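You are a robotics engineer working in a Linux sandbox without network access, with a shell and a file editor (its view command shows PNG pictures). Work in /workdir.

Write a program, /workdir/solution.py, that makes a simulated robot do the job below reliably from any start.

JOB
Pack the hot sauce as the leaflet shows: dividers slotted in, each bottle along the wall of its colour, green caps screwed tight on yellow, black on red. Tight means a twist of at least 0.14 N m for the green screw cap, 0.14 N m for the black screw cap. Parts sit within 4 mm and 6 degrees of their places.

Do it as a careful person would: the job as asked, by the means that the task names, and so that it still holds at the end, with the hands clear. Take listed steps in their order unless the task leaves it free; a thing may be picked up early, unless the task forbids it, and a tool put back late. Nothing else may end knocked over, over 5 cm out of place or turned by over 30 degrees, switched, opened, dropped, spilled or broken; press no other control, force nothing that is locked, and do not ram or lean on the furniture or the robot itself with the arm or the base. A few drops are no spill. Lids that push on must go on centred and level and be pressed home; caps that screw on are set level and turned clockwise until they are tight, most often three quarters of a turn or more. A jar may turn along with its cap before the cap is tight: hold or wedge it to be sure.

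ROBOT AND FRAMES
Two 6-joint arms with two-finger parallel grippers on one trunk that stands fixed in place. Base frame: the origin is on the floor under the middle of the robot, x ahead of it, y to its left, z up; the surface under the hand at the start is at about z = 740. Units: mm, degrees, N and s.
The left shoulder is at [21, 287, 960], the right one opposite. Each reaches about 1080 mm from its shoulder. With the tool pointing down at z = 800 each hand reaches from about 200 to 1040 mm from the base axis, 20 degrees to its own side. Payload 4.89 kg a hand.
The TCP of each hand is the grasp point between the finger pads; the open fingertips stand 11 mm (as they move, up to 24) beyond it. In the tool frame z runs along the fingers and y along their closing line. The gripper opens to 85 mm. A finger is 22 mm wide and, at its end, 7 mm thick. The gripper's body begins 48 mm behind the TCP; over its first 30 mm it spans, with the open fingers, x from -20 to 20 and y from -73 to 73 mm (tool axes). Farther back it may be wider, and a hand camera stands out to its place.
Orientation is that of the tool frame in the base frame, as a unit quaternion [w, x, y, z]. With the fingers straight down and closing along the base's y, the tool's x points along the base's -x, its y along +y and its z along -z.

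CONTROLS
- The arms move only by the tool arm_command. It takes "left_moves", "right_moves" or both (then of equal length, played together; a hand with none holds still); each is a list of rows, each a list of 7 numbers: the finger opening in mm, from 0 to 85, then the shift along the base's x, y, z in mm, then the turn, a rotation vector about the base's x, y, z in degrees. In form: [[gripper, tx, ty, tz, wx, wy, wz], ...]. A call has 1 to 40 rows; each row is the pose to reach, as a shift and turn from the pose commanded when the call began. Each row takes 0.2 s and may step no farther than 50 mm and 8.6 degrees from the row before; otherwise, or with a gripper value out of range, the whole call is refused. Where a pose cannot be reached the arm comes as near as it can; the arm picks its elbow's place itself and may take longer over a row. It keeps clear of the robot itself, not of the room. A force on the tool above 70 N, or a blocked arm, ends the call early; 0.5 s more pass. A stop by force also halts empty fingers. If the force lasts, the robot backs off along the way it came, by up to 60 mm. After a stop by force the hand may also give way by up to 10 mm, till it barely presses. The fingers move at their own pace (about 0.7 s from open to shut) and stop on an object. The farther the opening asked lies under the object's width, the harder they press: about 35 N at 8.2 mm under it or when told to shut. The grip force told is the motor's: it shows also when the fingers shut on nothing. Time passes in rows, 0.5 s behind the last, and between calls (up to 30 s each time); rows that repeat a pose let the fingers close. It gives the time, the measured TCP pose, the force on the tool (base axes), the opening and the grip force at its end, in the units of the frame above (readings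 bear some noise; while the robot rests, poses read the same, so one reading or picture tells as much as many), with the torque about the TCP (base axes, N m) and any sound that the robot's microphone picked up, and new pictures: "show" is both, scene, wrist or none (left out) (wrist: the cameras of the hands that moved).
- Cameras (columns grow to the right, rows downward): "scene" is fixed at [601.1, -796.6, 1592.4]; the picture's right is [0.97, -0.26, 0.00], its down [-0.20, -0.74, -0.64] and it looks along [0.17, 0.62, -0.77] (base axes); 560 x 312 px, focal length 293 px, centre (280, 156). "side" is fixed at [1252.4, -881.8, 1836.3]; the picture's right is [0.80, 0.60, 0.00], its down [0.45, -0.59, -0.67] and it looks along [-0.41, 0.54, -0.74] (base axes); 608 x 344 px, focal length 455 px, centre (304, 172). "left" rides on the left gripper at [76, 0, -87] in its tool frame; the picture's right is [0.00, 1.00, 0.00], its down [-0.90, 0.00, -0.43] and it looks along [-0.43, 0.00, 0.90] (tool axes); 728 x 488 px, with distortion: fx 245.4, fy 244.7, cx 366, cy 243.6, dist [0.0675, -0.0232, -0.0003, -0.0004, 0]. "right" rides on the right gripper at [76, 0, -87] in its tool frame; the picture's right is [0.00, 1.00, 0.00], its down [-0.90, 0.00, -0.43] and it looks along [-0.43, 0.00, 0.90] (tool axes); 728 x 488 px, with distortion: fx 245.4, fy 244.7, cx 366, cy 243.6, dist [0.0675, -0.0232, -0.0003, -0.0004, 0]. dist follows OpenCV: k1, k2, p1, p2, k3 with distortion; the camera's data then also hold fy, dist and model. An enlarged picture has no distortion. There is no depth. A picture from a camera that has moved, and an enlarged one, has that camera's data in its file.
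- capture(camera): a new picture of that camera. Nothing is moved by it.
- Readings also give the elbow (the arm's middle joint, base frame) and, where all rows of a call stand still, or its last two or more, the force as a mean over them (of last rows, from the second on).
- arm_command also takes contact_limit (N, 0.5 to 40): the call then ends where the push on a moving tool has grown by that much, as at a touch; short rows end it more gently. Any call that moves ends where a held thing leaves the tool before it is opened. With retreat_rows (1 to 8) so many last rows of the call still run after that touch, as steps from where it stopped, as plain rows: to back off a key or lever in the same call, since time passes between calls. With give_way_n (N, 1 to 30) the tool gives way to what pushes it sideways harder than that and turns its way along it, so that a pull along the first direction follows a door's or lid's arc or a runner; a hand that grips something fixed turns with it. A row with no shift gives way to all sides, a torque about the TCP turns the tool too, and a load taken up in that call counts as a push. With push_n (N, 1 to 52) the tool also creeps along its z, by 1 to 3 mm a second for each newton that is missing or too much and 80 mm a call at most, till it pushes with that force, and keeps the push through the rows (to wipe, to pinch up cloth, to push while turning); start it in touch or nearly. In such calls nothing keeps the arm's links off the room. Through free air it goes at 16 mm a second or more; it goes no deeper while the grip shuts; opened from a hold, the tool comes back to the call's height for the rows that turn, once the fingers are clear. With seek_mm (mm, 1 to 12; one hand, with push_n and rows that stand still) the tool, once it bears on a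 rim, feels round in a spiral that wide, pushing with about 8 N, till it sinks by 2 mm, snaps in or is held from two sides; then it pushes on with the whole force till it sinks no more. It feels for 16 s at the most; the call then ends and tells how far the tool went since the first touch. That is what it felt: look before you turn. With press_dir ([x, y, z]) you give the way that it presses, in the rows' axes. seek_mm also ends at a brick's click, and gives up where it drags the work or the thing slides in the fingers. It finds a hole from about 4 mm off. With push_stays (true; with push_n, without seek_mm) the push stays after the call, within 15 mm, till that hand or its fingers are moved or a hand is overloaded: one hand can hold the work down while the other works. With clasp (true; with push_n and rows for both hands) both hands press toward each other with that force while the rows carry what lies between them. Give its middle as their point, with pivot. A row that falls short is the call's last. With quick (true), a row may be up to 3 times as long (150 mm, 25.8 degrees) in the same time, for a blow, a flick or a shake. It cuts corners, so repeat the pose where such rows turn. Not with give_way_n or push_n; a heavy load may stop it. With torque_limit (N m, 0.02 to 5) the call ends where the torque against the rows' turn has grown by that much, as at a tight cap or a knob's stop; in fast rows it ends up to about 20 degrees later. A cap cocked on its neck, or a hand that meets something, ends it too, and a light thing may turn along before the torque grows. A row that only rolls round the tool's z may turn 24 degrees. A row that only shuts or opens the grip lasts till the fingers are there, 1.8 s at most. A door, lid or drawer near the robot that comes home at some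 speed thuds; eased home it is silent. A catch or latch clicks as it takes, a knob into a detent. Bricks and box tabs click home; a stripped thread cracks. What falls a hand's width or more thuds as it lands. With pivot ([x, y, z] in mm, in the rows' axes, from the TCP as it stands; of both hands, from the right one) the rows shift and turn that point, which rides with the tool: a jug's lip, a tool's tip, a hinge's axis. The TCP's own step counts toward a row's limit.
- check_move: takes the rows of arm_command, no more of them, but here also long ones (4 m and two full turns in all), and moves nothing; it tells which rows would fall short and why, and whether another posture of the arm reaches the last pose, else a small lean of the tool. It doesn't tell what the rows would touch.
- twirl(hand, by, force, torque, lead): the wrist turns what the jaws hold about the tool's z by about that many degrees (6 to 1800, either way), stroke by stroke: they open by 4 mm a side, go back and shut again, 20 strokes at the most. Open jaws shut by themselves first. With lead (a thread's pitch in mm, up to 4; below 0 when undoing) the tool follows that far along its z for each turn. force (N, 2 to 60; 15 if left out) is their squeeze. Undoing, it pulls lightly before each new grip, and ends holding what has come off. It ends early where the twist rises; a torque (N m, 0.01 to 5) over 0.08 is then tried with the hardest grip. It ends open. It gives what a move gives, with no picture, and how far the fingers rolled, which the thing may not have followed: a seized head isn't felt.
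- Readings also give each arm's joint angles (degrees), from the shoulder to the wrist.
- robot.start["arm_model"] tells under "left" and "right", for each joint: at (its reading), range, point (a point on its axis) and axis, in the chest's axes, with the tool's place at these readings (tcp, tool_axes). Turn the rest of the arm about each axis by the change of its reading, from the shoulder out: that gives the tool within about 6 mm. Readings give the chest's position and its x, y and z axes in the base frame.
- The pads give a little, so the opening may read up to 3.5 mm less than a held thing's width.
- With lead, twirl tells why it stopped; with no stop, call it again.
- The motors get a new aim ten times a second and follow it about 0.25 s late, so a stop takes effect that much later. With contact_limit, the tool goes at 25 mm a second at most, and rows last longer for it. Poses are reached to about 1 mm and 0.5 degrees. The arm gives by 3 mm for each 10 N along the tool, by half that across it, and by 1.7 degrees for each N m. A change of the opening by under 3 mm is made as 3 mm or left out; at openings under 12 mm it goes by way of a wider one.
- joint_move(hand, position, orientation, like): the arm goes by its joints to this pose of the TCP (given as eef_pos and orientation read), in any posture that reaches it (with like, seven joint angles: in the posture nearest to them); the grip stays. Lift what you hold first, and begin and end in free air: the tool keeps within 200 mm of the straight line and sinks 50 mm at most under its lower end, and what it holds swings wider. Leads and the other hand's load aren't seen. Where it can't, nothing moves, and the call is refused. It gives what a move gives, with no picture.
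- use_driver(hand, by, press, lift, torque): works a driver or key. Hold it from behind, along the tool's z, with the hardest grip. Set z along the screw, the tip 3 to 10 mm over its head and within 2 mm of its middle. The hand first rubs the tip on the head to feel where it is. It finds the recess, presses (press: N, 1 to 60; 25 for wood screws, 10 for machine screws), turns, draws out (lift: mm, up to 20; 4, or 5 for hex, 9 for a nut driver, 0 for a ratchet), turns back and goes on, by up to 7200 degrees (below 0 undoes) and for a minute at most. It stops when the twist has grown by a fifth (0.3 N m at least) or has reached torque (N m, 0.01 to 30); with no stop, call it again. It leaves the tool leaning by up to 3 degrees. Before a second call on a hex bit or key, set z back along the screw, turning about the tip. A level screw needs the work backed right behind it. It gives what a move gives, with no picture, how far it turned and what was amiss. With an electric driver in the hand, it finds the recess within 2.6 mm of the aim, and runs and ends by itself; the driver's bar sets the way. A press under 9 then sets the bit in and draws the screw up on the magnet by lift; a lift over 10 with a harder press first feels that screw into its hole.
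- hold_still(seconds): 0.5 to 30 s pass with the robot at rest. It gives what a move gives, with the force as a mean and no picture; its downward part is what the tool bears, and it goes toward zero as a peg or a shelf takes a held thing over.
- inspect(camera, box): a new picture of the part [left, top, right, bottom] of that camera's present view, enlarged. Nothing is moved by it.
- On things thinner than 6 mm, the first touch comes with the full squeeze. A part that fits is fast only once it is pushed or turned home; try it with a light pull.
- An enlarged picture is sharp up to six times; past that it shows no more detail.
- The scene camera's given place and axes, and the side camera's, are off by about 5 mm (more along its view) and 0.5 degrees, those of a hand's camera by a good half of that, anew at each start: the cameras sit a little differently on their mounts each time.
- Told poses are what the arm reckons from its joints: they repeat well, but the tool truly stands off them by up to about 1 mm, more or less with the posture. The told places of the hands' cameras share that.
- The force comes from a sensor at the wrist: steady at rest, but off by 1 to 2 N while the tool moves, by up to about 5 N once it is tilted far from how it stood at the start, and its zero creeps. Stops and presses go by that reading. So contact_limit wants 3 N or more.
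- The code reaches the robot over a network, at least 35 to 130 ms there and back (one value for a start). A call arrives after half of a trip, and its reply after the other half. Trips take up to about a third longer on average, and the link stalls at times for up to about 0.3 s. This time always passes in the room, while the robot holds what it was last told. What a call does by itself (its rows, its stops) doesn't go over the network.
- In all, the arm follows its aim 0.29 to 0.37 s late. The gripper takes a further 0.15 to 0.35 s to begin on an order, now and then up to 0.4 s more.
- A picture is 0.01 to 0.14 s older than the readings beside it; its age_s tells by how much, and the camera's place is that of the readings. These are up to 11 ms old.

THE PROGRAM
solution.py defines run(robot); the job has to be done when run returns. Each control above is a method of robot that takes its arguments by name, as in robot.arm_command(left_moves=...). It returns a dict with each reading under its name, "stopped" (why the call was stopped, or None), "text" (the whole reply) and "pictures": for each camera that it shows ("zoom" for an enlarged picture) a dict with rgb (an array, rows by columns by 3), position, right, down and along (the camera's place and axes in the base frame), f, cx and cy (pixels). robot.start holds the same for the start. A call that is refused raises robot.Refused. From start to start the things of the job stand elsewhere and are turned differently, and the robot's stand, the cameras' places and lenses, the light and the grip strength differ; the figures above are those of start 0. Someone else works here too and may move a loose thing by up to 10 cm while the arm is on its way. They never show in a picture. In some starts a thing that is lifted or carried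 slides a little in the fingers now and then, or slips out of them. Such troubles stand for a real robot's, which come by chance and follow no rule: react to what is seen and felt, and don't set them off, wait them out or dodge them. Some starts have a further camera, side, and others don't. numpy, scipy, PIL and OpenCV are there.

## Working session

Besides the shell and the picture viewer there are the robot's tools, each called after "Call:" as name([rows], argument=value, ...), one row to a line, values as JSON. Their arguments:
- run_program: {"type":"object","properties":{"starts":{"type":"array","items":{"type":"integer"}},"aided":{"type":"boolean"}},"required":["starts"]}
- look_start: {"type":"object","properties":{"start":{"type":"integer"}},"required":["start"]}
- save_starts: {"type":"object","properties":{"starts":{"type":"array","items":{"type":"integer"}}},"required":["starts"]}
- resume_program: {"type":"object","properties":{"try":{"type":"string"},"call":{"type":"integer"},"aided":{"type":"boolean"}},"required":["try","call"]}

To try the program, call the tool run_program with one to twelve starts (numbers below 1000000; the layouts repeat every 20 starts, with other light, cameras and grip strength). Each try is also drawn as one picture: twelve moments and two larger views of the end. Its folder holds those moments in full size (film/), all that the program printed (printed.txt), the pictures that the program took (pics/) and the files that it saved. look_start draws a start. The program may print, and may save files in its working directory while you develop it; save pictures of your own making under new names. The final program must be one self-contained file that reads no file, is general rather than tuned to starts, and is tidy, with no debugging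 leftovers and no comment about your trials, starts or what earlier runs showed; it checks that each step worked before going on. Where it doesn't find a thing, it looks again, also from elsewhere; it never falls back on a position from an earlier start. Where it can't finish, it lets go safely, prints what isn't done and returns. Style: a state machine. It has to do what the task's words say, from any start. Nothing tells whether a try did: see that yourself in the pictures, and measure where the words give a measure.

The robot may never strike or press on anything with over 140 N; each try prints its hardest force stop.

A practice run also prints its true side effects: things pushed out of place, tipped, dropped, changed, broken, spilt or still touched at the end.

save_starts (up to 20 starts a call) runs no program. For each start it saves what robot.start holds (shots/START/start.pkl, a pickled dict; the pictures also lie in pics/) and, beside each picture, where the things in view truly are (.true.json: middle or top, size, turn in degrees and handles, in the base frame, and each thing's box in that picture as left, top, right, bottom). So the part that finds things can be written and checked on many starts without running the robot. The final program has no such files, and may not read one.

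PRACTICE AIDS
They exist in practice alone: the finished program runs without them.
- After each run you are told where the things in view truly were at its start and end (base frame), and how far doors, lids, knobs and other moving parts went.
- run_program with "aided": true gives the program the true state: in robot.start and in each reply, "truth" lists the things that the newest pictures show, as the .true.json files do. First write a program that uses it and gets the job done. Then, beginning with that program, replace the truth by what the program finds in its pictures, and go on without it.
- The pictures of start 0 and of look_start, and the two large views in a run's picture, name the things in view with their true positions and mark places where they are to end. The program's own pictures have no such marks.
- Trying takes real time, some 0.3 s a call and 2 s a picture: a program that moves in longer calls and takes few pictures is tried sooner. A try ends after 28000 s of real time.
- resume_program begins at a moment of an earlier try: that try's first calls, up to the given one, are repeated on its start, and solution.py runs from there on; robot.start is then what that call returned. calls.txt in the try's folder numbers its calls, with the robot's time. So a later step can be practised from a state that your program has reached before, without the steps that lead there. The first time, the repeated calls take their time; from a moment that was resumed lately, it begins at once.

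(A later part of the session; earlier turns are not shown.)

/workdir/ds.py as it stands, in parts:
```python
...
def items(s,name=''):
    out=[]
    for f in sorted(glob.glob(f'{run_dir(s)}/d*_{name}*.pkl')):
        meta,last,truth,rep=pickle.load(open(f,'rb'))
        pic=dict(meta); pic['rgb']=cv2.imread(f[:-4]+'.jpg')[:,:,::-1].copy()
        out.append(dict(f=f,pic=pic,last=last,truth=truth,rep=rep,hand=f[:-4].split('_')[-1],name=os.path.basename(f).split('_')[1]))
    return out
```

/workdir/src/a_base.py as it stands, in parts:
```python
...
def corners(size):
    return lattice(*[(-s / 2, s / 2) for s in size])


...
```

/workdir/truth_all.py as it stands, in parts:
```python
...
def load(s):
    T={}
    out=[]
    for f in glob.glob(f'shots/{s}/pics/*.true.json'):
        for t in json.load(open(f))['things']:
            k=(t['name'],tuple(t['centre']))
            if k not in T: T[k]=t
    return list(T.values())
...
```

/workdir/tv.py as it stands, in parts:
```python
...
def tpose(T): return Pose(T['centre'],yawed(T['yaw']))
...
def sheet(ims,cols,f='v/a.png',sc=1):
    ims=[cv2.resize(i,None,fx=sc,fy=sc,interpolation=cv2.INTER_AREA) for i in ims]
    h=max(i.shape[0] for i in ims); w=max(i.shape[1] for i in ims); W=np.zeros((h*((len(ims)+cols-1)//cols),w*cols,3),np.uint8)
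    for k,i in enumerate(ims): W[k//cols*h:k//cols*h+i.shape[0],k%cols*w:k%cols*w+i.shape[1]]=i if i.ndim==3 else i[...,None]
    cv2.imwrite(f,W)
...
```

```bash
cd /workdir && cat lib0.py && cat collect.py | sed -n 1,400p
```

```text
import numpy as np, cv2, pickle, time
from PIL import Image
from scipy.spatial.transform import Rotation as Rot
np.set_printoptions(suppress=True,precision=2,linewidth=200)
def qR(q): return Rot.from_quat([q[1],q[2],q[3],q[0]]).as_matrix()
def Rz(a): return Rot.from_euler('z',a,degrees=True).as_matrix()
def Ry(a): return Rot.from_euler('y',a,degrees=True).as_matrix()
def Rx(a): return Rot.from_euler('x',a,degrees=True).as_matrix()
DOWN=np.diag([-1.,1,-1])
def wrap(a,p=360): return (a+p/2)%p-p/2
class B:
    def __init__(s,robot):
        s.r=robot; s.last=robot.start; s.grip={h:min(85,robot.start[h+'_opening']) for h in('left','right')}
        s.cmd={h:s.pose(h) for h in('left','right')}
        for h in s.grip:
            if robot.start[h+'_grasp_force']>5: s.grip[h]=max(0,s.grip[h]-8)
    def pose(s,h): return np.array(s.last[h+'_eef_pos'],float),qR(s.last[h+'_orientation'])
    def rows(s,h,p,R=None,g=None,step=40,astep=8):
        p0,R0=s.cmd[h]
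        if R is None: R=R0
        if g is None: g=s.grip[h]
        d=np.array(p,float)-p0; w=Rot.from_matrix(R@R0.T).as_rotvec(degrees=True)
        n=int(max(1,np.ceil(np.linalg.norm(d)/step),np.ceil(np.linalg.norm(w)/astep)))
        return [[g,*(d*k/n),*(w*k/n)] for k in range(1,n+1)]
    def log(s,h,tag=''):
        r=s.last
        known=('time_s','left_','right_','chest')
        extra=[l for l in r['text'].split('\n') if not l.startswith(known) and 'joints allow' not in l and not l.startswith('truth')]
        print(h[0],tag,'at',r[h+'_eef_pos'],'F',r[h+'_force'],'T',r[h+'_torque'],'op',r[h+'_opening'],r[h+'_grasp_force'],'j6',r[h+'_joint angles'][6],'t',r['time_s'],' | '.join(extra)[:330])
    def raw(s,h,rows,**kw):
        r=s.r.arm_command(**{h+'_moves':[[float(x) for x in row] for row in rows]},**kw); s.last=r
        p0,R0=s.cmd[h]; row=np.array(rows[-1],float)
        s.cmd[h]=(p0+row[1:4],Rot.from_rotvec(row[4:],degrees=True).as_matrix()@R0); s.grip[h]=row[0]
        tgt=s.cmd[h][0]
        if r['stopped'] or 'push_n' in kw or 'give_way_n' in kw: s.cmd[h]=s.pose(h)
        s.log(h,str(np.round(tgt,1)))
        return r
    def move(s,h,p=None,R=None,g=None,step=40,hold=0,astep=8,**kw):
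        if p is None: p=s.cmd[h][0]
        rows=s.rows(h,p,R,g,step,astep); rows+= [rows[-1]]*hold
        return s.raw(h,rows,**kw)
    def z(s,h,z,**kw):
        p=s.cmd[h][0].copy(); p[2]=z; return s.move(h,p,**kw)
    def still(s,h,t=0.5):
        s.last=s.r.hold_still(seconds=t); s.log(h,'still')
    def save(s,name,pic):
        pickle.dump((pic,{k:v for k,v in s.last.items() if k!='pictures'}),open(name+'.pkl','wb')); Image.fromarray(pic['rgb']).save(name+'.png')
    def cap(s,c,name):
        r=s.r.capture(camera=c); s.save(name,r['pictures'][c]); return r
    def zoom(s,c,box,name):
        r=s.r.inspect(camera=c,box=[int(b) for b in box]); s.save(name,r['pictures']['zoom']); return r
    def truth(s,c='side'):
        return s.r.capture(camera=c)['truth']
def show(T,name):
    for t in T:
        if name in t['name']: print('   TRUTH',t)
import numpy as np, cv2, pickle, time
from PIL import Image
from scipy.spatial.transform import Rotation as Rot
np.set_printoptions(suppress=True,precision=2,linewidth=200)
def qR(q): return Rot.from_quat([q[1],q[2],q[3],q[0]]).as_matrix()
def Rz(a): return Rot.from_euler('z',a,degrees=True).as_matrix()
def Ry(a): return Rot.from_euler('y',a,degrees=True).as_matrix()
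def Rx(a): return Rot.from_euler('x',a,degrees=True).as_matrix()
DOWN=np.diag([-1.,1,-1])
def wrap(a,p=360): return (a+p/2)%p-p/2
class B:
    def __init__(s,robot):
        s.r=robot; s.last=robot.start; s.grip={h:min(85,robot.start[h+'_opening']) for h in('left','right')}
        s.cmd={h:s.pose(h) for h in('left','right')}
        for h in s.grip:
            if robot.start[h+'_grasp_force']>5: s.grip[h]=max(0,s.grip[h]-8)
    def pose(s,h): return np.array(s.last[h+'_eef_pos'],float),qR(s.last[h+'_orientation'])
    def rows(s,h,p,R=None,g=None,step=40,astep=8):
        p0,R0=s.cmd[h]
        if R is None: R=R0
        if g is None: g=s.grip[h]
        d=np.array(p,float)-p0; w=Rot.from_matrix(R@R0.T).as_rotvec(degrees=True)
        n=int(max(1,np.ceil(np.linalg.norm(d)/step),np.ceil(np.linalg.norm(w)/astep)))
        return [[g,*(d*k/n),*(w*k/n)] for k in range(1,n+1)]
    def log(s,h,tag=''):
        r=s.last
        known=('time_s','left_','right_','chest')
        extra=[l for l in r['text'].split('\n') if not l.startswith(known) and 'joints allow' not in l and not l.startswith('truth')]
        print(h[0],tag,'at',r[h+'_eef_pos'],'F',r[h+'_force'],'T',r[h+'_torque'],'op',r[h+'_opening'],r[h+'_grasp_force'],'j6',r[h+'_joint angles'][6],'t',r['time_s'],' | '.join(extra)[:330])
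    def raw(s,h,rows,**kw):
        r=s.r.arm_command(**{h+'_moves':[[float(x) for x in row] for row in rows]},**kw); s.last=r
        p0,R0=s.cmd[h]; row=np.array(rows[-1],float)
        s.cmd[h]=(p0+row[1:4],Rot.from_rotvec(row[4:],degrees=True).as_matrix()@R0); s.grip[h]=row[0]
        tgt=s.cmd[h][0]
        if r['stopped'] or 'push_n' in kw or 'give_way_n' in kw: s.cmd[h]=s.pose(h)
        s.log(h,str(np.round(tgt,1)))
        return r
    def move(s,h,p=None,R=None,g=None,step=40,hold=0,astep=8,**kw):
        if p is None: p=s.cmd[h][0]
        rows=s.rows(h,p,R,g,step,astep); rows+= [rows[-1]]*hold
        return s.raw(h,rows,**kw)
    def z(s,h,z,**kw):
        p=s.cmd[h][0].copy(); p[2]=z; return s.move(h,p,**kw)
    def still(s,h,t=0.5):
        s.last=s.r.hold_still(seconds=t); s.log(h,'still')
    def save(s,name,pic):
        pickle.dump((pic,{k:v for k,v in s.last.items() if k!='pictures'}),open(name+'.pkl','wb')); Image.fromarray(pic['rgb']).save(name+'.png')
    def cap(s,c,name):
        r=s.r.capture(camera=c); s.save(name,r['pictures'][c]); return r
    def zoom(s,c,box,name):
        r=s.r.inspect(camera=c,box=[int(b) for b in box]); s.save(name,r['pictures']['zoom']); return r
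    def truth(s,c='side'):
        return s.r.capture(camera=c)['truth']
def show(T,name):
    for t in T:
        if name in t['name']: print('   TRUTH',t)
BASE={'left':np.array([60,420.]),'right':np.array([60,-420.])}
def reach(h,p):
    return np.sqrt(max(0,812**2-(p[2]+242-960)**2))+100-np.sqrt(np.sum((np.array(p[:2])-BASE[h])**2)-127**2)
def azim(h,p):
    d=np.array(p[:2])-BASE[h]; return np.degrees(np.arctan2(d[1],d[0])+(1 if h=='left' else -1)*np.arcsin(127/np.linalg.norm(d)))
def near(T,name,p):
    L=[t for t in T if name in t['name']]
    return min(L,key=lambda t:np.linalg.norm(np.array(t['centre'][:len(p)])-p)) if L else None
class D(B):
    n=0; psi={'left':0,'right':0}
    def keep(s,name,pic,r):
        s.n+=1; f=f'd{s.n:03d}_{name}'
        cv2.imwrite(f+'.jpg',pic['rgb'][:,:,::-1],[cv2.IMWRITE_JPEG_QUALITY,98,cv2.IMWRITE_JPEG_SAMPLING_FACTOR,cv2.IMWRITE_JPEG_SAMPLING_FACTOR_444])
        pickle.dump(({k:v for k,v in pic.items() if k!='rgb'},{k:v for k,v in s.last.items() if k not in('pictures','text')},r.get('truth'),{k:v for k,v in r.items() if k not in('pictures','text','truth')}),open(f+'.pkl','wb'))
    def shot(s,h,name):
        r=s.r.capture(camera=h); s.keep(name+'_'+h,r['pictures'][h],r); s.pic=r['pictures'][h]; return r['truth']
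    def zoomp(s,h,name,P):
        p,R=s.pose(h); C=p+R@[76,0,-87]; M=R@np.array([[0,1,0],[-.902,0,-.431],[-.431,0,.902]]).T
        q=(np.array(P,float)-C)@M; x=q[:,:2]/q[:,2:]; r2=(x**2).sum(1,keepdims=True); x=x*(1+.0675*r2-.0232*r2**2)*245+[366,243.6]
        lo=np.clip(x.min(0)-6,0,[700,460]); hi=np.clip(x.max(0)+6,lo+20,[728,488])
        r=s.r.inspect(camera=h,box=[int(lo[0]),int(lo[1]),int(hi[0]),int(hi[1])]); s.keep(name+'_'+h,r['pictures']['zoom'],r); return r['truth']
    def go(s,h,p,psi,g=None,hold=1):
        p0=s.cmd[h][0].copy(); a0=s.psi[h]; n=int(max(1,np.ceil(abs(psi-a0)/150)))
        for k in range(1,n+1): s.move(h,p0+(np.array(p)-p0)*k/n,Rz(a0+(psi-a0)*k/n)@DOWN,g=g,hold=hold if k==n else 0)
        s.psi[h]=psi
    def inhand(s,h,T,name,tag):
        p,R=s.pose(h); t=near(T,name,p)
        if t is None: print('@@',tag,name,'NOT SEEN op',s.last[h+'_opening']); return None
        o=(np.array(t['centre'])-p)@R
        print('@@',tag,name,'off',np.round(o,1),'tilt',t['tilt'],t['foot_top_z'],'op',s.last[h+'_opening'],s.last[h+'_grasp_force'],'t',s.last['time_s']); return o
def box(c,r,z): return [[c[0]+a*r,c[1]+b*r,z] for a in(-1,1) for b in(-1,1)]
def rim(C):
    R=Rz(C['yaw']); return [np.array([*C['centre'][:2],811])+R@[a*88,b*63,0] for a in(-1,1) for b in(-1,1)]
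def run(robot):
    b=D(robot); W=list(robot.start['truth'])
    for h in BASE: b.z(h,1130)
    for (x,t),(yl,yr) in [((520,0),(330,-140)),((520,0),(100,-380)),((780,-12),(100,-380)),((780,-12),(330,-140))]:
        for h,y in ((('left',yl),('right',yr)) if yl>200 else (('right',yr),('left',yl))):
            p=np.array([x,y,1130.])
            while reach(h,p)<0: p[0]-=10
            b.move(h,p,Ry(t)@DOWN,hold=1)
        for h in BASE: W+=b.shot(h,'survey')
    things=list({(t['name'],tuple(t['centre'])):t for t in W}.values())
    C=near(things,'carton',np.zeros(2)); c=np.array(C['centre'][:2])
    park={'left':[450,420,1100],'right':[450,-420,1100]}
    for h in BASE: b.go(h,park[h],0)
    for h in ('right','left'):
        a=azim(h,c)
        for k,da in enumerate((-140,-50,50,140)):
            psi=a+da; p=np.array([*(c+Rz(psi)[:2,0]*48),960.+(30 if k%2 else 0)])
            while reach(h,p)<5: p[:2]+=(BASE[h]-p[:2])*0.01
            if k==0: b.go(h,[*p[:2],1080],psi)
            b.go(h,p,psi,hold=2); b.zoomp(h,'calib',rim(C))
        b.z(h,1080); b.go(h,park[h],0)
    h='left'
    divs=sorted([t for t in things if 'divider' in t['name']],key=lambda t:-t['centre'][0])
    for i,Dv in enumerate(divs):
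        d=np.array(Dv['centre'][:2])
        b.z(h,990); b.go(h,[d[0]+45,d[1],990],0,g=22); b.z(h,900,hold=2); b.zoomp(h,'rack',[[d[0]+a*60,d[1]+e*95,808] for a in(-1,1) for e in(-1,1)])
        b.go(h,[*d,850],-90,hold=4); T=b.shot(h,'divover'); t=near(T,'divider',d)
        if t and np.linalg.norm(np.array(t['centre'][:2])-d)>3: print('@@ MOVED',Dv,t)
        b.z(h,812,step=25); b.move(h,g=0)
        T=b.zoomp(h,'divgrip',[[d[0]+a*25,d[1]+e*90,808] for a in(-1,1) for e in(-1,1)]); b.inhand(h,T,'divider','grip')
        b.z(h,985,step=25)
        ex=Rz(C['yaw'])[:2,0]; q=c+ex*[0,-25.5,25.5][i]; psi=wrap(C['yaw']+(0 if i==0 else 90)+90,180)-90
        p=np.array([*q,985])
        while reach(h,p)<0: p[2]-=10
        b.go(h,p,psi); b.z(h,890,hold=2)
        b.zoomp(h,'divcarton',rim(C)); p,R=b.pose(h)
        T=b.zoomp(h,'divheld',[p+R@[e*90,a*25,4] for a in(-1,1) for e in(-1,1)]); o=b.inhand(h,T,'divider','over')
        if o is None or np.linalg.norm(o)>60: b.shot(h,'lost'); print('@@',[t for t in T if 'div' in t['name']]); b.move(h,g=22); continue
        b.go(h,[*(q-R[:2,0]*o[0]),890],psi)
        b.z(h,812 if i==0 else 837,step=4,contact_limit=8); print('@@ in at',b.last[h+'_eef_pos'][2])
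        b.move(h,g=15); b.z(h,930,hold=1); b.zoomp(h,'divdone',rim(C))
    b.z(h,1050); b.go(h,park[h],0)
    h='right'; cells=[]
    bots=sorted([t for t in things if 'bottle' in t['name']],key=lambda t:t['name'])
    def approach(h,name,d,zs,psi,g,r,ztop):
        for z in zs:
            for k in range(4):
                b.go(h,[*d,z],psi,g=g,hold=3)
                T=b.zoomp(h,name.split()[-1]+'over',box(d,r,ztop)) if z==zs[-1] and k==0 else b.shot(h,name.split()[-1]+'wide')
                t=near(T,name,d)
                if t is None: t=near(b.shot(h,'seek'),name,d)
                if t is None: return None
                e=np.array(t['centre'][:2])
                if np.linalg.norm(e-d)<3: break
                print('@@ MOVED',name,d,e,'z',z); d=e; b.z(h,zs[0])
        return d
    for i,Bt in enumerate(bots):
        d=np.array(Bt['centre'][:2]); ex=Rz(C['yaw'])[:2,0]; ey=Rz(C['yaw'])[:2,1]
        if reach(h,[*d,980])<0: print('@@ far',d); continue
        b.z(h,980); d=approach(h,Bt['name'],d,(980,925),0,45,35,880)
        if d is None: continue
        b.z(h,880+23.7-16,step=25); b.move(h,g=0); b.inhand(h,b.zoomp(h,'botgrip',box(d,25,880)+box(d,30,740)),'bottle','grip')
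        p=np.array([*d,1050.])
        while reach(h,p)<0: p[:2]+=(BASE[h]-p[:2])*0.01
        b.z(h,980,step=25); b.move(h,p,step=25)
        q=c+ex*51*(i%3-1)+ey*25.5*(1 if i<3 else -1); p=np.array([*q,1050.])
        while reach(h,p)<0: p[2]-=5
        b.go(h,p,0); b.z(h,972,hold=2)
        T=b.shot(h,'botcarton'); C=near(T,'carton',c) or C; c=np.array(C['centre'][:2])
        p,R=b.pose(h); T=b.zoomp(h,'botheld',box(p,25,p[2]-8)+box(p,30,p[2]-148)); o=b.inhand(h,T,'bottle','over')
        if o is None or np.linalg.norm(o[:2])>30 or b.last[h+'_opening']<15: print('@@ lost',[t for t in b.shot(h,'lost') if 'bottle' in t['name']]); b.move(h,g=45); continue
        b.go(h,[*(q-R[:2,0]*o[0]),972],0); b.z(h,880,step=4,contact_limit=8); print('@@ in at',b.last[h+'_eef_pos'][2]); cells.append((q,Bt['name']))
        b.move(h,g=40)
    b.z(h,1000,hold=2); b.shot(h,'full'); b.z(h,1050); b.go(h,park[h],0)
    caps=sorted([t for t in things if 'cap' in t['name']],key=lambda t:t['name'])
    for Cp,(q,nm) in zip(caps,cells):
        d=np.array(Cp['centre'][:2])
        h=max(BASE,key=lambda h:min(reach(h,[*d,950]),reach(h,[*q,950])))
        if min(reach(h,[*d,950]),reach(h,[*q,950]))<0: print('@@ far',d); continue
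        u=(d-c)@Rz(C['yaw'])[:2,:2]; gap=np.abs(u)-[83,57.5]; n=Rz(C['yaw'])[:2,int(np.argmax(gap))]*np.sign(u[int(np.argmax(gap))])
        psi=0 if gap.max()>120 else wrap(np.degrees(np.arctan2(-n[1],-n[0])))
        if abs(psi)>120: psi=np.sign(psi)*100
        b.go(h,[*d,960],psi,g=45); d=approach(h,Cp['name'],d,(880,795),psi,45,30,757)
        if d is not None:
            b.z(h,766.6,step=10,contact_limit=6); b.move(h,g=0); b.inhand(h,b.zoomp(h,'capgrip',box(d,22,757)),'cap','grip')
            b.z(h,960); psi=azim(h,q)+160; b.go(h,[*q,960],psi,hold=2)
            T=b.zoomp(h,'neck',box(q,30,887)); p,R=b.pose(h); o=b.inhand(h,b.zoomp(h,'capheld',box(p,22,p[2]-10)),'cap','over')
            if o is not None and np.linalg.norm(o)<40 and b.last[h+'_opening']>20:
                q=np.array(near(T,'bottle',q)['centre'][:2]); b.go(h,[*(q-R[:2,0]*o[0]),925],psi); b.z(h,890,step=3,contact_limit=5); print('@@ on at',b.last[h+'_eef_pos'][2])
                b.raw(h,[[0,0,0,0,0,0,-20*k] for k in range(0,16)],push_n=10,torque_limit=0.15); b.psi[h]=psi-wrap(psi-150-np.degrees(np.arctan2(-b.pose(h)[1][1,0],-b.pose(h)[1][0,0])))-150; print('@@ turned',b.last[h+'_eef_pos'][2],b.last['stopped'])
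                b.move(h,g=38); b.z(h,960); b.still(h); b.cmd[h]=b.pose(h); b.zoomp(h,'capon',box(q,30,892))
            else: print('@@ lost',[t for t in b.shot(h,'lost') if 'cap' in t['name']])
        b.z(h,975); b.go(h,[450,park[h][1],1000],0,g=45)
    for h in BASE: b.z(h,1130)
    b.go('right',[620,-140,1130],0,g=85); b.shot('right','end')
```

```bash
cd /workdir && cat tv.py ds.py mont.py truth_all.py; cat t4.py | head -80
```

```text
import sys,time
from ds import *
def src(*names): return ''.join(open(f'/workdir/src/{n}').read() for n in names)
exec(compile(src('a_base.py','b_see.py','c_find.py'),'vis','exec'))
def mkviews(its,cams): return [View(it['pic'],cams[it['hand']],it['last'][it['hand']+'_opening']) for it in its]
def tints(s):
    cams={h:Camera() for h in HANDS}
    G=lattice(np.arange(500,900,8),np.arange(-500,450,8),[740])
    V=mkviews(items(s,'survey'),cams); T={h:[] for h in HANDS}
    for v,it in zip(V,items(s,'survey')):
        c,ok=v.colours(G); T[it['hand']].append(c[ok])
    for h in HANDS: cams[h].tint=np.median(np.vstack(T[h]),0)
    return cams
def tpose(T): return Pose(T['centre'],yawed(T['yaw']))
def tnear(L,name,p=None):
    L=[t for t in L if name in t['name']]
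    return min(L,key=lambda t:0 if p is None else np.linalg.norm(np.array(t['centre'][:len(p)])-p)) if L else None
def toolpose(it):
    h=it['hand'];q=it['last'][h+'_orientation']; return Pose(it['last'][h+'_eef_pos'],Rotation.from_quat([*q[1:],q[0]]).as_matrix())
def draw(v,outl=None,pose=None,shape=None,img=None,col=(0,255,255)):
    if img is None: img=np.ascontiguousarray(v.raw[:,:,::-1]).copy()
    if outl is not None and len(outl.own):
        m=np.abs(outl.misses(pose))
        for p,e,c in zip(outl.found,m,outl.clear): cv2.circle(img,(int(p[0]*16),int(p[1]*16)),24,(255,0,0) if not c else (0,255,0) if e<0.6 else (255,0,255),-1,cv2.LINE_AA,4)
    if shape is not None:
        h=cv2.convexHull(np.float32(v.pixels(pose(shape))))
        cv2.polylines(img,[np.int32(h*16)],True,col,1,cv2.LINE_AA,4)
    return img
def sheet(ims,cols,f='v/a.png',sc=1):
    ims=[cv2.resize(i,None,fx=sc,fy=sc,interpolation=cv2.INTER_AREA) for i in ims]
    h=max(i.shape[0] for i in ims); w=max(i.shape[1] for i in ims); W=np.zeros((h*((len(ims)+cols-1)//cols),w*cols,3),np.uint8)
    for k,i in enumerate(ims): W[k//cols*h:k//cols*h+i.shape[0],k%cols*w:k%cols*w+i.shape[1]]=i if i.ndim==3 else i[...,None]
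    cv2.imwrite(f,W)
def loadcal(s):
    c=pickle.load(open('/workdir/calib.pkl','rb'))[s]; cams={h:Camera() for h in HANDS}
    cams['left'].mount,cams['right'].mount,cams['left'].tint,cams['right'].tint=c; return cams
def alltruth(s): return list({(t['name'],tuple(t['centre'])):t for it in items(s,'survey') for t in it['truth']}.values())
def OL(v,shape,pose,cue,reach=1.5,hiders=()): return Outline(v,v.beside(hiders),shape,pose,cue,reach)
import glob,pickle,cv2,numpy as np,os
np.set_printoptions(suppress=True,precision=2,linewidth=200)
def run_dir(s): return sorted(glob.glob(f'runs/01[23]_start{s}'))[-1]
def items(s,name=''):
    out=[]
    for f in sorted(glob.glob(f'{run_dir(s)}/d*_{name}*.pkl')):
        meta,last,truth,rep=pickle.load(open(f,'rb'))
        pic=dict(meta); pic['rgb']=cv2.imread(f[:-4]+'.jpg')[:,:,::-1].copy()
        out.append(dict(f=f,pic=pic,last=last,truth=truth,rep=rep,hand=f[:-4].split('_')[-1],name=os.path.basename(f).split('_')[1]))
    return out
import sys
from PIL import Image
def mont(files,out,cols=2,rot=0,scale=1.0):
    ims=[Image.open(f).convert('RGB').rotate(rot,expand=True) for f in files]
    ims=[i.resize((int(i.width*scale),int(i.height*scale)),Image.LANCZOS) for i in ims]
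    w=max(i.width for i in ims);h=max(i.height for i in ims)
    W=Image.new('RGB',(cols*w,((len(ims)+cols-1)//cols)*h))
    for k,i in enumerate(ims): W.paste(i,((k%cols)*w,(k//cols)*h))
    W.save(out)
if __name__=='__main__':
    mont(sys.argv[5:],sys.argv[1],int(sys.argv[2]),int(sys.argv[3]),float(sys.argv[4]))
import json,glob,pickle
def load(s):
    T={}
    out=[]
    for f in glob.glob(f'shots/{s}/pics/*.true.json'):
        for t in json.load(open(f))['things']:
            k=(t['name'],tuple(t['centre']))
            if k not in T: T[k]=t
    return list(T.values())
if __name__=='__main__':
  for s in range(20):
    d=pickle.load(open(f'shots/{s}/start.pkl','rb'))
    print('== start',s,list(d['pictures']),d['left_eef_pos'],d['right_eef_pos'],d['chest position'])
    for t in sorted(load(s),key=lambda t:t['name']):
        print('  ',t['name'],t['centre'],t['size'],t['yaw'],t['tilt'],t['foot_top_z'],{k:v for k,v in t.items() if k not in('name','centre','size','yaw','tilt','foot_top_z','box')} or '')
from tv import *
for s in range(12):
    cams=loadcal(s); its=items(s,'survey'); V=mkviews(its,cams); T=alltruth(s); t0=time.time()
    C=tpose(tnear(T,'carton')); B=find_board(V); hid=[C(CARTON_SHAPE),B[::7]]
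    ch=Chart(V,hiders=hid[:1]); o=[]
    for kind,col,fn in (('bottle','red',find_standing_bottles),('bottle','yellow',find_standing_bottles),('cap','green',find_caps),('cap','black',find_caps)):
        L=[]
        for v,p in fn(ch,col)[:7]:
            q=0
            if kind=='cap':
                P,q=fit(V,CAP_SHAPE,Pose(at_height(p,748.5)),GREEN if col=='green' else DARK,[8,8,0,0,0,0],[8,4,3],hid[:1]); p=P.place
            d=min(apart(p,t['centre']) for t in T if kind in t['name'] and col in t['name'])
            qs=f' q{q:.2f}' if q else ''
            L.append(f'{v:.2f}/{d:.0f}{qs}' if d<15 else f'[{v:.2f} {p[0]:.0f},{p[1]:.0f}{"B" if np.hypot(*(B[:,:2]-p[:2]).T).min()<10 else ""}{qs}]')
        o+=[col,*L]
    print(s,*o)
```

View /workdir/start0/pics/000_side.png

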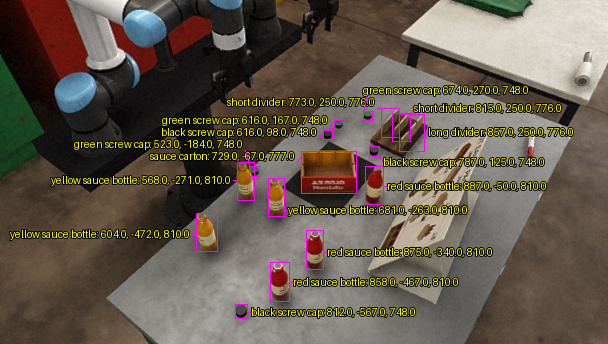

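```bash
cd /workdir && cat > t8.py <<'EOF'
from tv import *
import truth_all
ims=[]
for s in range(20):
    T=truth_all.load(s); im=np.full((300,470,3),235,np.uint8)
    P=lambda p:(int(210-p[1]*0.38),int(290-(p[0]-300)*0.38))
    for t in T:
        n=t['name']; c=t['centre']
        if 'bottle' in n: cv2.circle(im,P(c),9,(0,0,220) if 'red' in n else (0,190,230),-1)
        elif 'cap' in n: cv2.circle(im,P(c),6,(0,150,0) if 'green' in n else (0,0,0),-1)
        else:
            sh=corners(t['size'])[::2][[0,1,3,2]]; cv2.polylines(im,[np.int32([P(p) for p in tpose(t)(sh)])],True,(120,60,0),1)
    cv2.putText(im,str(s),(5,20),0,0.7,(0,0,0),2); cv2.rectangle(im,(0,0),(469,299),(0,0,0)); ims.append(im)
sheet(ims,4,'v/a.png')
print(sorted({t['name'] for s in range(20) for t in truth_all.load(s)}))
EOF
python3 t8.py
```

```text
['black screw cap', 'green screw cap', 'long divider', 'red sauce bottle', 'sauce carton', 'short divider', 'yellow sauce bottle']
```

View /workdir/v/a.png

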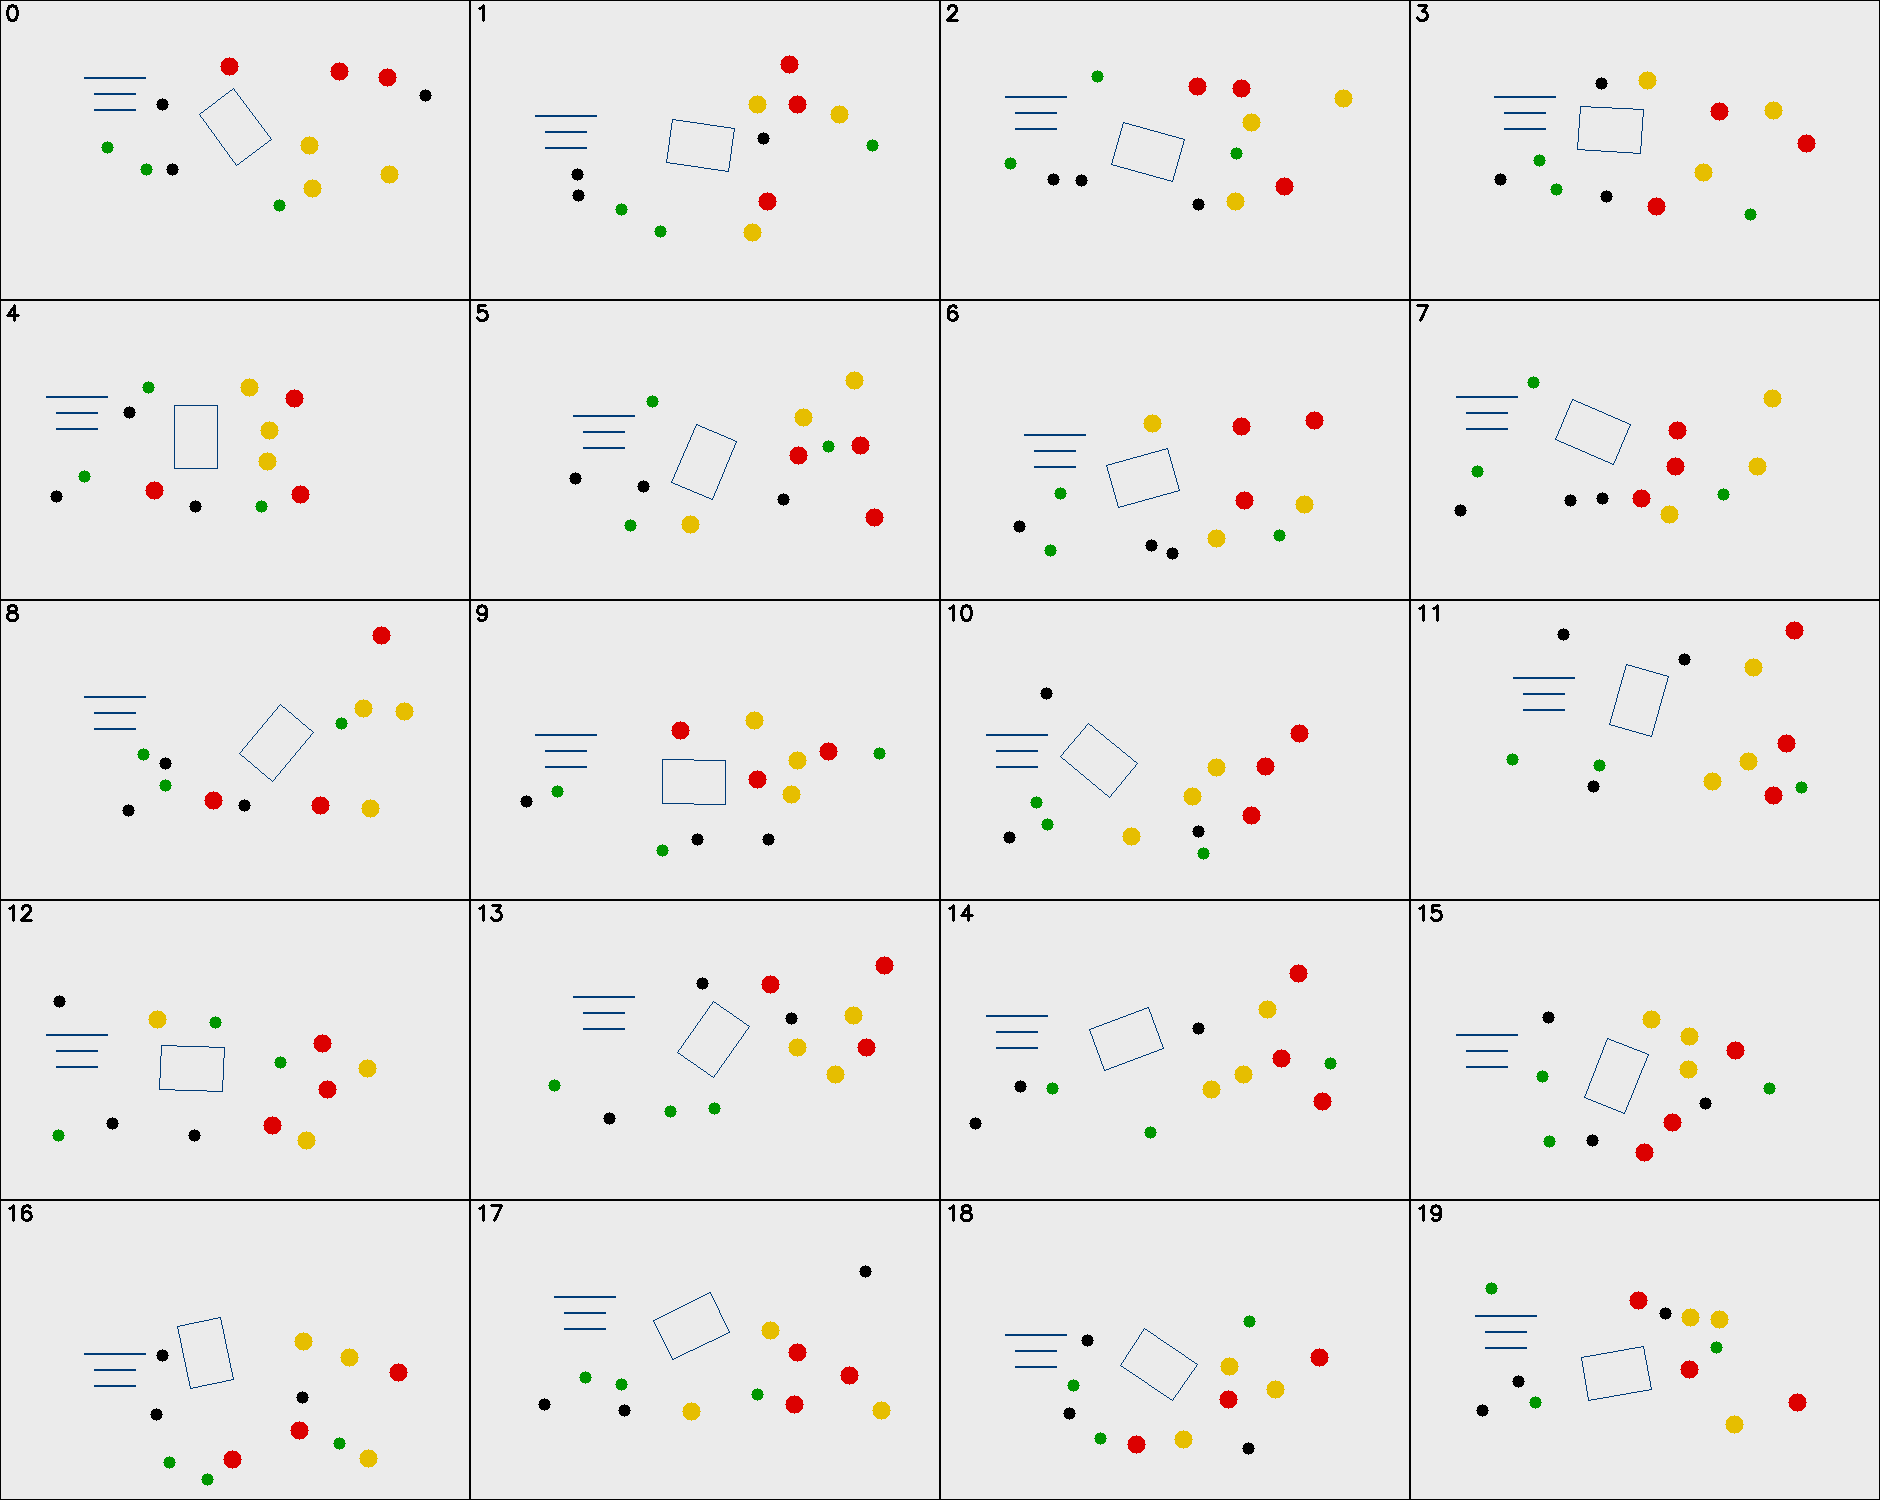

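```bash
cd /workdir && cat runs/0*/printed.txt | grep -o " t [0-9.]* .*" | cut -d' ' -f4- | sed 's/[-0-9.]\+/N/g' | cut -c1-260 | sort | uniq -c | sort -rn | head -14; python3 - <<'EOF'
from tv import *
for s in range(12):
    o={}
    for it in items(s,'divgrip')+items(s,'botgrip')+items(s,'capgrip'):
        o.setdefault((it['hand'],it['name']),[]).append(it['last'][it['hand']+'_grasp_force'])
    print(s,{k[0][0]+k[1][:3]:round(float(np.median(v)),1) for k,v in o.items()})
d=pickle.load(open('shots/0/start.pkl','rb')); print([k for k in d]); print({k:v for k,v in d['pictures']['left'].items() if k!='rgb'})
print([(j['at'],j['range']) for j in d['arm_model']['left']['joints']] if 'joints' in d['arm_model']['left'] else d['arm_model']['left'])
print({tuple(pickle.load(open(f'shots/{s}/start.pkl','rb'))['chest position']) for s in range(20)})
EOF
```

```text
   3142 
    171 stops so far: N, the hardest at N N
    104 stopped in row N (right hand): the force on the tool changed by as much as was asked; the commanded pose now lies on the row's line, as far along as the tool got
    101  
     42 stopped in row N (left hand): the force on the tool changed by as much as was asked; the commanded pose now lies on the row's line, as far along as the tool got
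     21 [N, N, N, N, N, N, N]
     12 stopped in row N (right hand): the torque grew by the amount asked; the commanded pose is now the measured one
      9 stops so far: N, the hardest at N N | stopped in row N (right hand): the force on the tool changed by as much as was asked; the commanded pose now lies on the row's line, as far along as the tool got
      5 stopped in row N (right hand): the force on the tool changed by as much as was asked; the commanded pose now lies on the row's line, as far along as the tool got stopped in row N (right hand): the force on the tool changed by as much as was asked; the commande
      4 stopped in row N (left hand): the force on the tool changed by as much as was asked; the commanded pose now lies on the row's line, as far along as the tool got stopped in row N (left hand): the force on the tool changed by as much as was asked; the commanded 
      3 stopped in row N (right hand): the held thing left the tool; the commanded pose is now the measured one
      3 right hand out of reach, approached as far as the arm can: row N (row N: joint N at its end (N is at the shoulder); short by N mm and N degrees)
      3 heard: thud | stopped in row N (left hand): the held thing left the tool; the commanded pose is now the measured one
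      2 stopped in row N (left hand): the held thing left the tool; the commanded pose is now the measured one
0 {'ldiv': 29.6, 'rbot': 34.8, 'lcap': 34.8, 'rcap': 34.9}
1 {'ldiv': 36.6, 'rbot': 42.0, 'lcap': 41.8, 'rcap': 42.0}
2 {'ldiv': 24.8, 'rbot': 29.8, 'lcap': 29.8, 'rcap': 29.9}
3 {'ldiv': 22.7, 'rbot': 27.6, 'lcap': 27.8, 'rcap': 27.5}
4 {'ldiv': 29.5, 'rbot': 34.8, 'lcap': 34.5}
5 {'ldiv': 24.8, 'rbot': 29.8, 'lcap': 29.8, 'rcap': 29.9}
6 {'ldiv': 35.4, 'rbot': 40.8, 'rcap': 41.2, 'lcap': 40.5}
7 {'ldiv': 15.9, 'rbot': 21.0, 'lcap': 20.9, 'rcap': 20.8}
8 {'ldiv': 28.6, 'rbot': 34.0, 'rcap': 33.7}
9 {'ldiv': 36.4, 'rbot': 41.7, 'lcap': 41.9, 'rcap': 41.7}
10 {'ldiv': 33.2, 'rbot': 39.0, 'lcap': 38.5}
11 {'ldiv': 33.0, 'rbot': 38.9, 'rcap': 38.8}
['stopped', 'text', 'time_s', 'left_eef_pos', 'left_orientation', 'left_force', 'left_torque', 'left_opening', 'left_grasp_force', 'left_joint angles', 'left_elbow', 'right_eef_pos', 'right_orientation', 'right_force', 'right_torque', 'right_opening', 'right_grasp_force', 'right_joint angles', 'right_elbow', 'chest position', 'chest axes', 'pictures', 'arm_model']
{'position': array([ 466.3,  140.1, 1179. ]), 'right': array([-0.,  1.,  0.]), 'down': array([ 0.9 , -0.  ,  0.43]), 'along': array([ 0.43,  0.  , -0.9 ]), 'f': 245.4, 'cx': 366.0, 'cy': 243.6, 'fy': 244.7, 'dist': array([ 0.07, -0.02, -0.  , -0.  ,  0.  ]), 'model': 'radial', 'age_s': 0.088}
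{'at': [16.21, 7.08, 0.0, 89.73, 96.83, 90.06, 16.24], 'range': [[-170.0, 170.0], [-95.0, 112.0], [0.0, 0.0], [2.0, 164.0], [-66.0, 273.0], [-170.0, 170.0], [-175.0, 175.0]], 'point': [[60.0, 420.0, 0.0], [21.5, 287.5, 0.0], [21.5, 287.5, 0.0], [108.4, 398.6, 421.8], [482.1, 290.0, 375.3], [446.7, 168.1, 375.3], [542.8, 140.2, 275.3]], 'axis': [[0.0, 0.0, -1.0], [0.2791, 0.9603, 0.0], [0.0, 0.0, 0.0], [0.2791, 0.9603, 0.0], [-0.2791, -0.9603, 0.0], [0.9603, -0.2791, 0.0004], [-0.0007, -0.0008, 1.0]], 'slides': [False, False, False, False, False, False, False], 'tcp': [542.9, 140.3, 133.3], 'tool_axes': [[-1.0, -0.0005, -0.0007], [-0.0005, 1.0, 0.0008], [0.0007, 0.0008, -1.0]]}
{(-0.1, -0.1, 959.9), (-0.1, 0.0, 960.2), (-0.1, -0.1, 960.1), (0.1, -0.0, 959.9), (-0.2, 0.1, 960.0), (-0.0, 0.1, 959.8), (0.1, -0.1, 960.1), (0.1, -0.1, 960.0), (0.0, 0.0, 960.0), (0.0, 0.1, 960.0), (0.2, 0.0, 960.0), (0.1, 0.1, 959.9), (-0.1, -0.0, 959.9), (0.0, 0.0, 959.9), (-0.0, 0.1, 959.9), (-0.1, 0.0, 960.1), (0.0, 0.1, 960.1), (-0.1, -0.1, 960.0)}
```

```bash
cd /workdir && cat t7.py; echo ------; cat t2.py | head -50; echo -----; cat t5.py | head -40
```

```text
from tv import *
mode=sys.argv[1]; ims=[]
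for s in range(12):
    cams=loadcal(s); o=[]
    for it in items(s,mode):
        v=mkviews([it],cams); tool=toolpose(it); op=it['last'][it['hand']+'_opening']
        if op<1.5: continue
        if mode in('capheld','capgrip'):
            t=tnear(it['truth'],'cap',tool.place); start=tool*Pose([0,0,18],DOWN); cue=GREEN if 'green' in t['name'] else DARK; sh=CAP_SHAPE
            P,q=fit(v,sh,start,cue,[3,3,3,0,0,0],[4,2,1])
        if mode in('botheld','botgrip'):
            t=tnear(it['truth'],'bottle',tool.place-[0,0,77]); start=tool*Pose([0,0,77.7],DOWN); cue=COOL; sh=FOIL_SHAPE; v[0].opening=30
            P,q=fit(v,sh,start,cue,[3,3,3,0,0,0],[4,2,1])
        if mode in('divheld','divgrip','divover'):
            t=tnear(it['truth'],'divider',tool.place-[0,0,36]); size=t['name'].split()[0]; start=tool*Pose([0,0,36 if mode!='divover' else 74],DOWN); cue=PALE; sh=top_edge(size); v[0].opening=max(14,op)
            P,q=fit(v,sh,start,cue,[3,3,3,0,0,1],[5,2,1])
        e=tool.local(P.place)-tool.local(t['centre']); o.append('(%.1f %.1f %.1f|%.2f)'%(*e,q))
        if (abs(e[0])>1.5 or abs(e[2])>2.5 or q<.6) and len(ims)<12: ims.append(draw(v[0],OL(v[0],sh,P,cue),P))
    print(s,*o)
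if ims: sheet(ims,4,f='v/'+mode+'.png',sc=.55)
------
from tv import *
ims=[]
for s in (4,11,9):
    cams=loadcal(s); its=items(s,'calib')+items(s,'survey'); C=tpose(tnear(its[0]['truth'],'carton'))
    V=mkviews(its,cams); P,q=fit(V,corners(CARTON),C,WARM,[10,10,1,1,1,5],[3,1.5])
    for k,(v,it) in enumerate(zip(V,its)):
        Q,q=fit([v],corners(CARTON),P,WARM,[10,10,10,0,0,5],[6,3,1.5])
        print(s,it['hand'],it['name'],it['last'][it['hand']+'_eef_pos'],Q.place-P.place,round(wrap(Q.yaw-P.yaw),2),round(q,2))
        if s==11 and k<8: ims.append(draw(v,Outline(v,corners(CARTON),P,WARM,3,[]),P))
sheet(ims,4,sc=.55)
-----
from tv import *
# bottle profile + foil radius + cap radius from close views
ims=[]
s=7; cams=loadcal(s)
it=items(s,'survey')[1]
for s in (0,2,5,7,8):
    cams=loadcal(s); R=[];E=[]
    for it in items(s,'bottleover'):
        v=mkviews([it],cams)[0]; t=tnear(it['truth'],'bottle',toolpose(it).place[:2]); P=Pose([*t['centre'][:2],880])
        Q,q=fit([v],rings((9,0)),P,COOL,[5,5,0,0,0,0],[3,1.5]); o=Outline(v,rings((9,0)),Q,COOL,1.5,[]); R.append(9-np.median(o.misses(Q))); E.append(Q.place[:2]-P.place[:2])
    print(s,'foil',np.array(R),np.array(E).ravel()); R=[];E=[]
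    for it in items(s,'capover'):
        v=mkviews([it],cams)[0]; t=tnear(it['truth'],'cap',toolpose(it).place[:2]); P=Pose([*t['centre'][:2],748.5]); cue=GREEN if 'green' in t['name'] else DARK
        if apart(P.place,toolpose(it).place)>5: continue
        sh=rings((15,-8.5),(15,7.5),(14,8.5))
        Q,q=fit([v],sh,P,cue,[5,5,0,0,0,0],[3,1.5]); o=Outline(v,sh,Q,cue,1.5,[]); R.append(15-np.median(o.misses(Q))); E.append([*(Q.place[:2]-P.place[:2]),q])
        if s==2: ims.append(draw(v,o,Q))
    print(s,'cap',np.array(R),np.array(E).ravel())
# side profile
s=5;cams=loadcal(s);its=items(s,'survey');v=mkviews(its,cams)[1]
c=np.array([491,-513,740.]); d=unit(at_height(c-v.eye.place,0)); e=np.cross(UP,d)
G=c+np.arange(-60,60,.4)[None,:,None]*e+np.arange(170,-24,-.4)[:,None,None]*UP
im=np.clip(v.colours(G)[0][...,::-1]*120,0,255).astype(np.uint8).copy()
for z in range(0,150,10): cv2.putText(im,'_%d'%z,(0,int((170-z)/.4)),0,.4,(255,255,0))
sheet(ims[:1]+ims[3:4]+[im],3,sc=.8)
```

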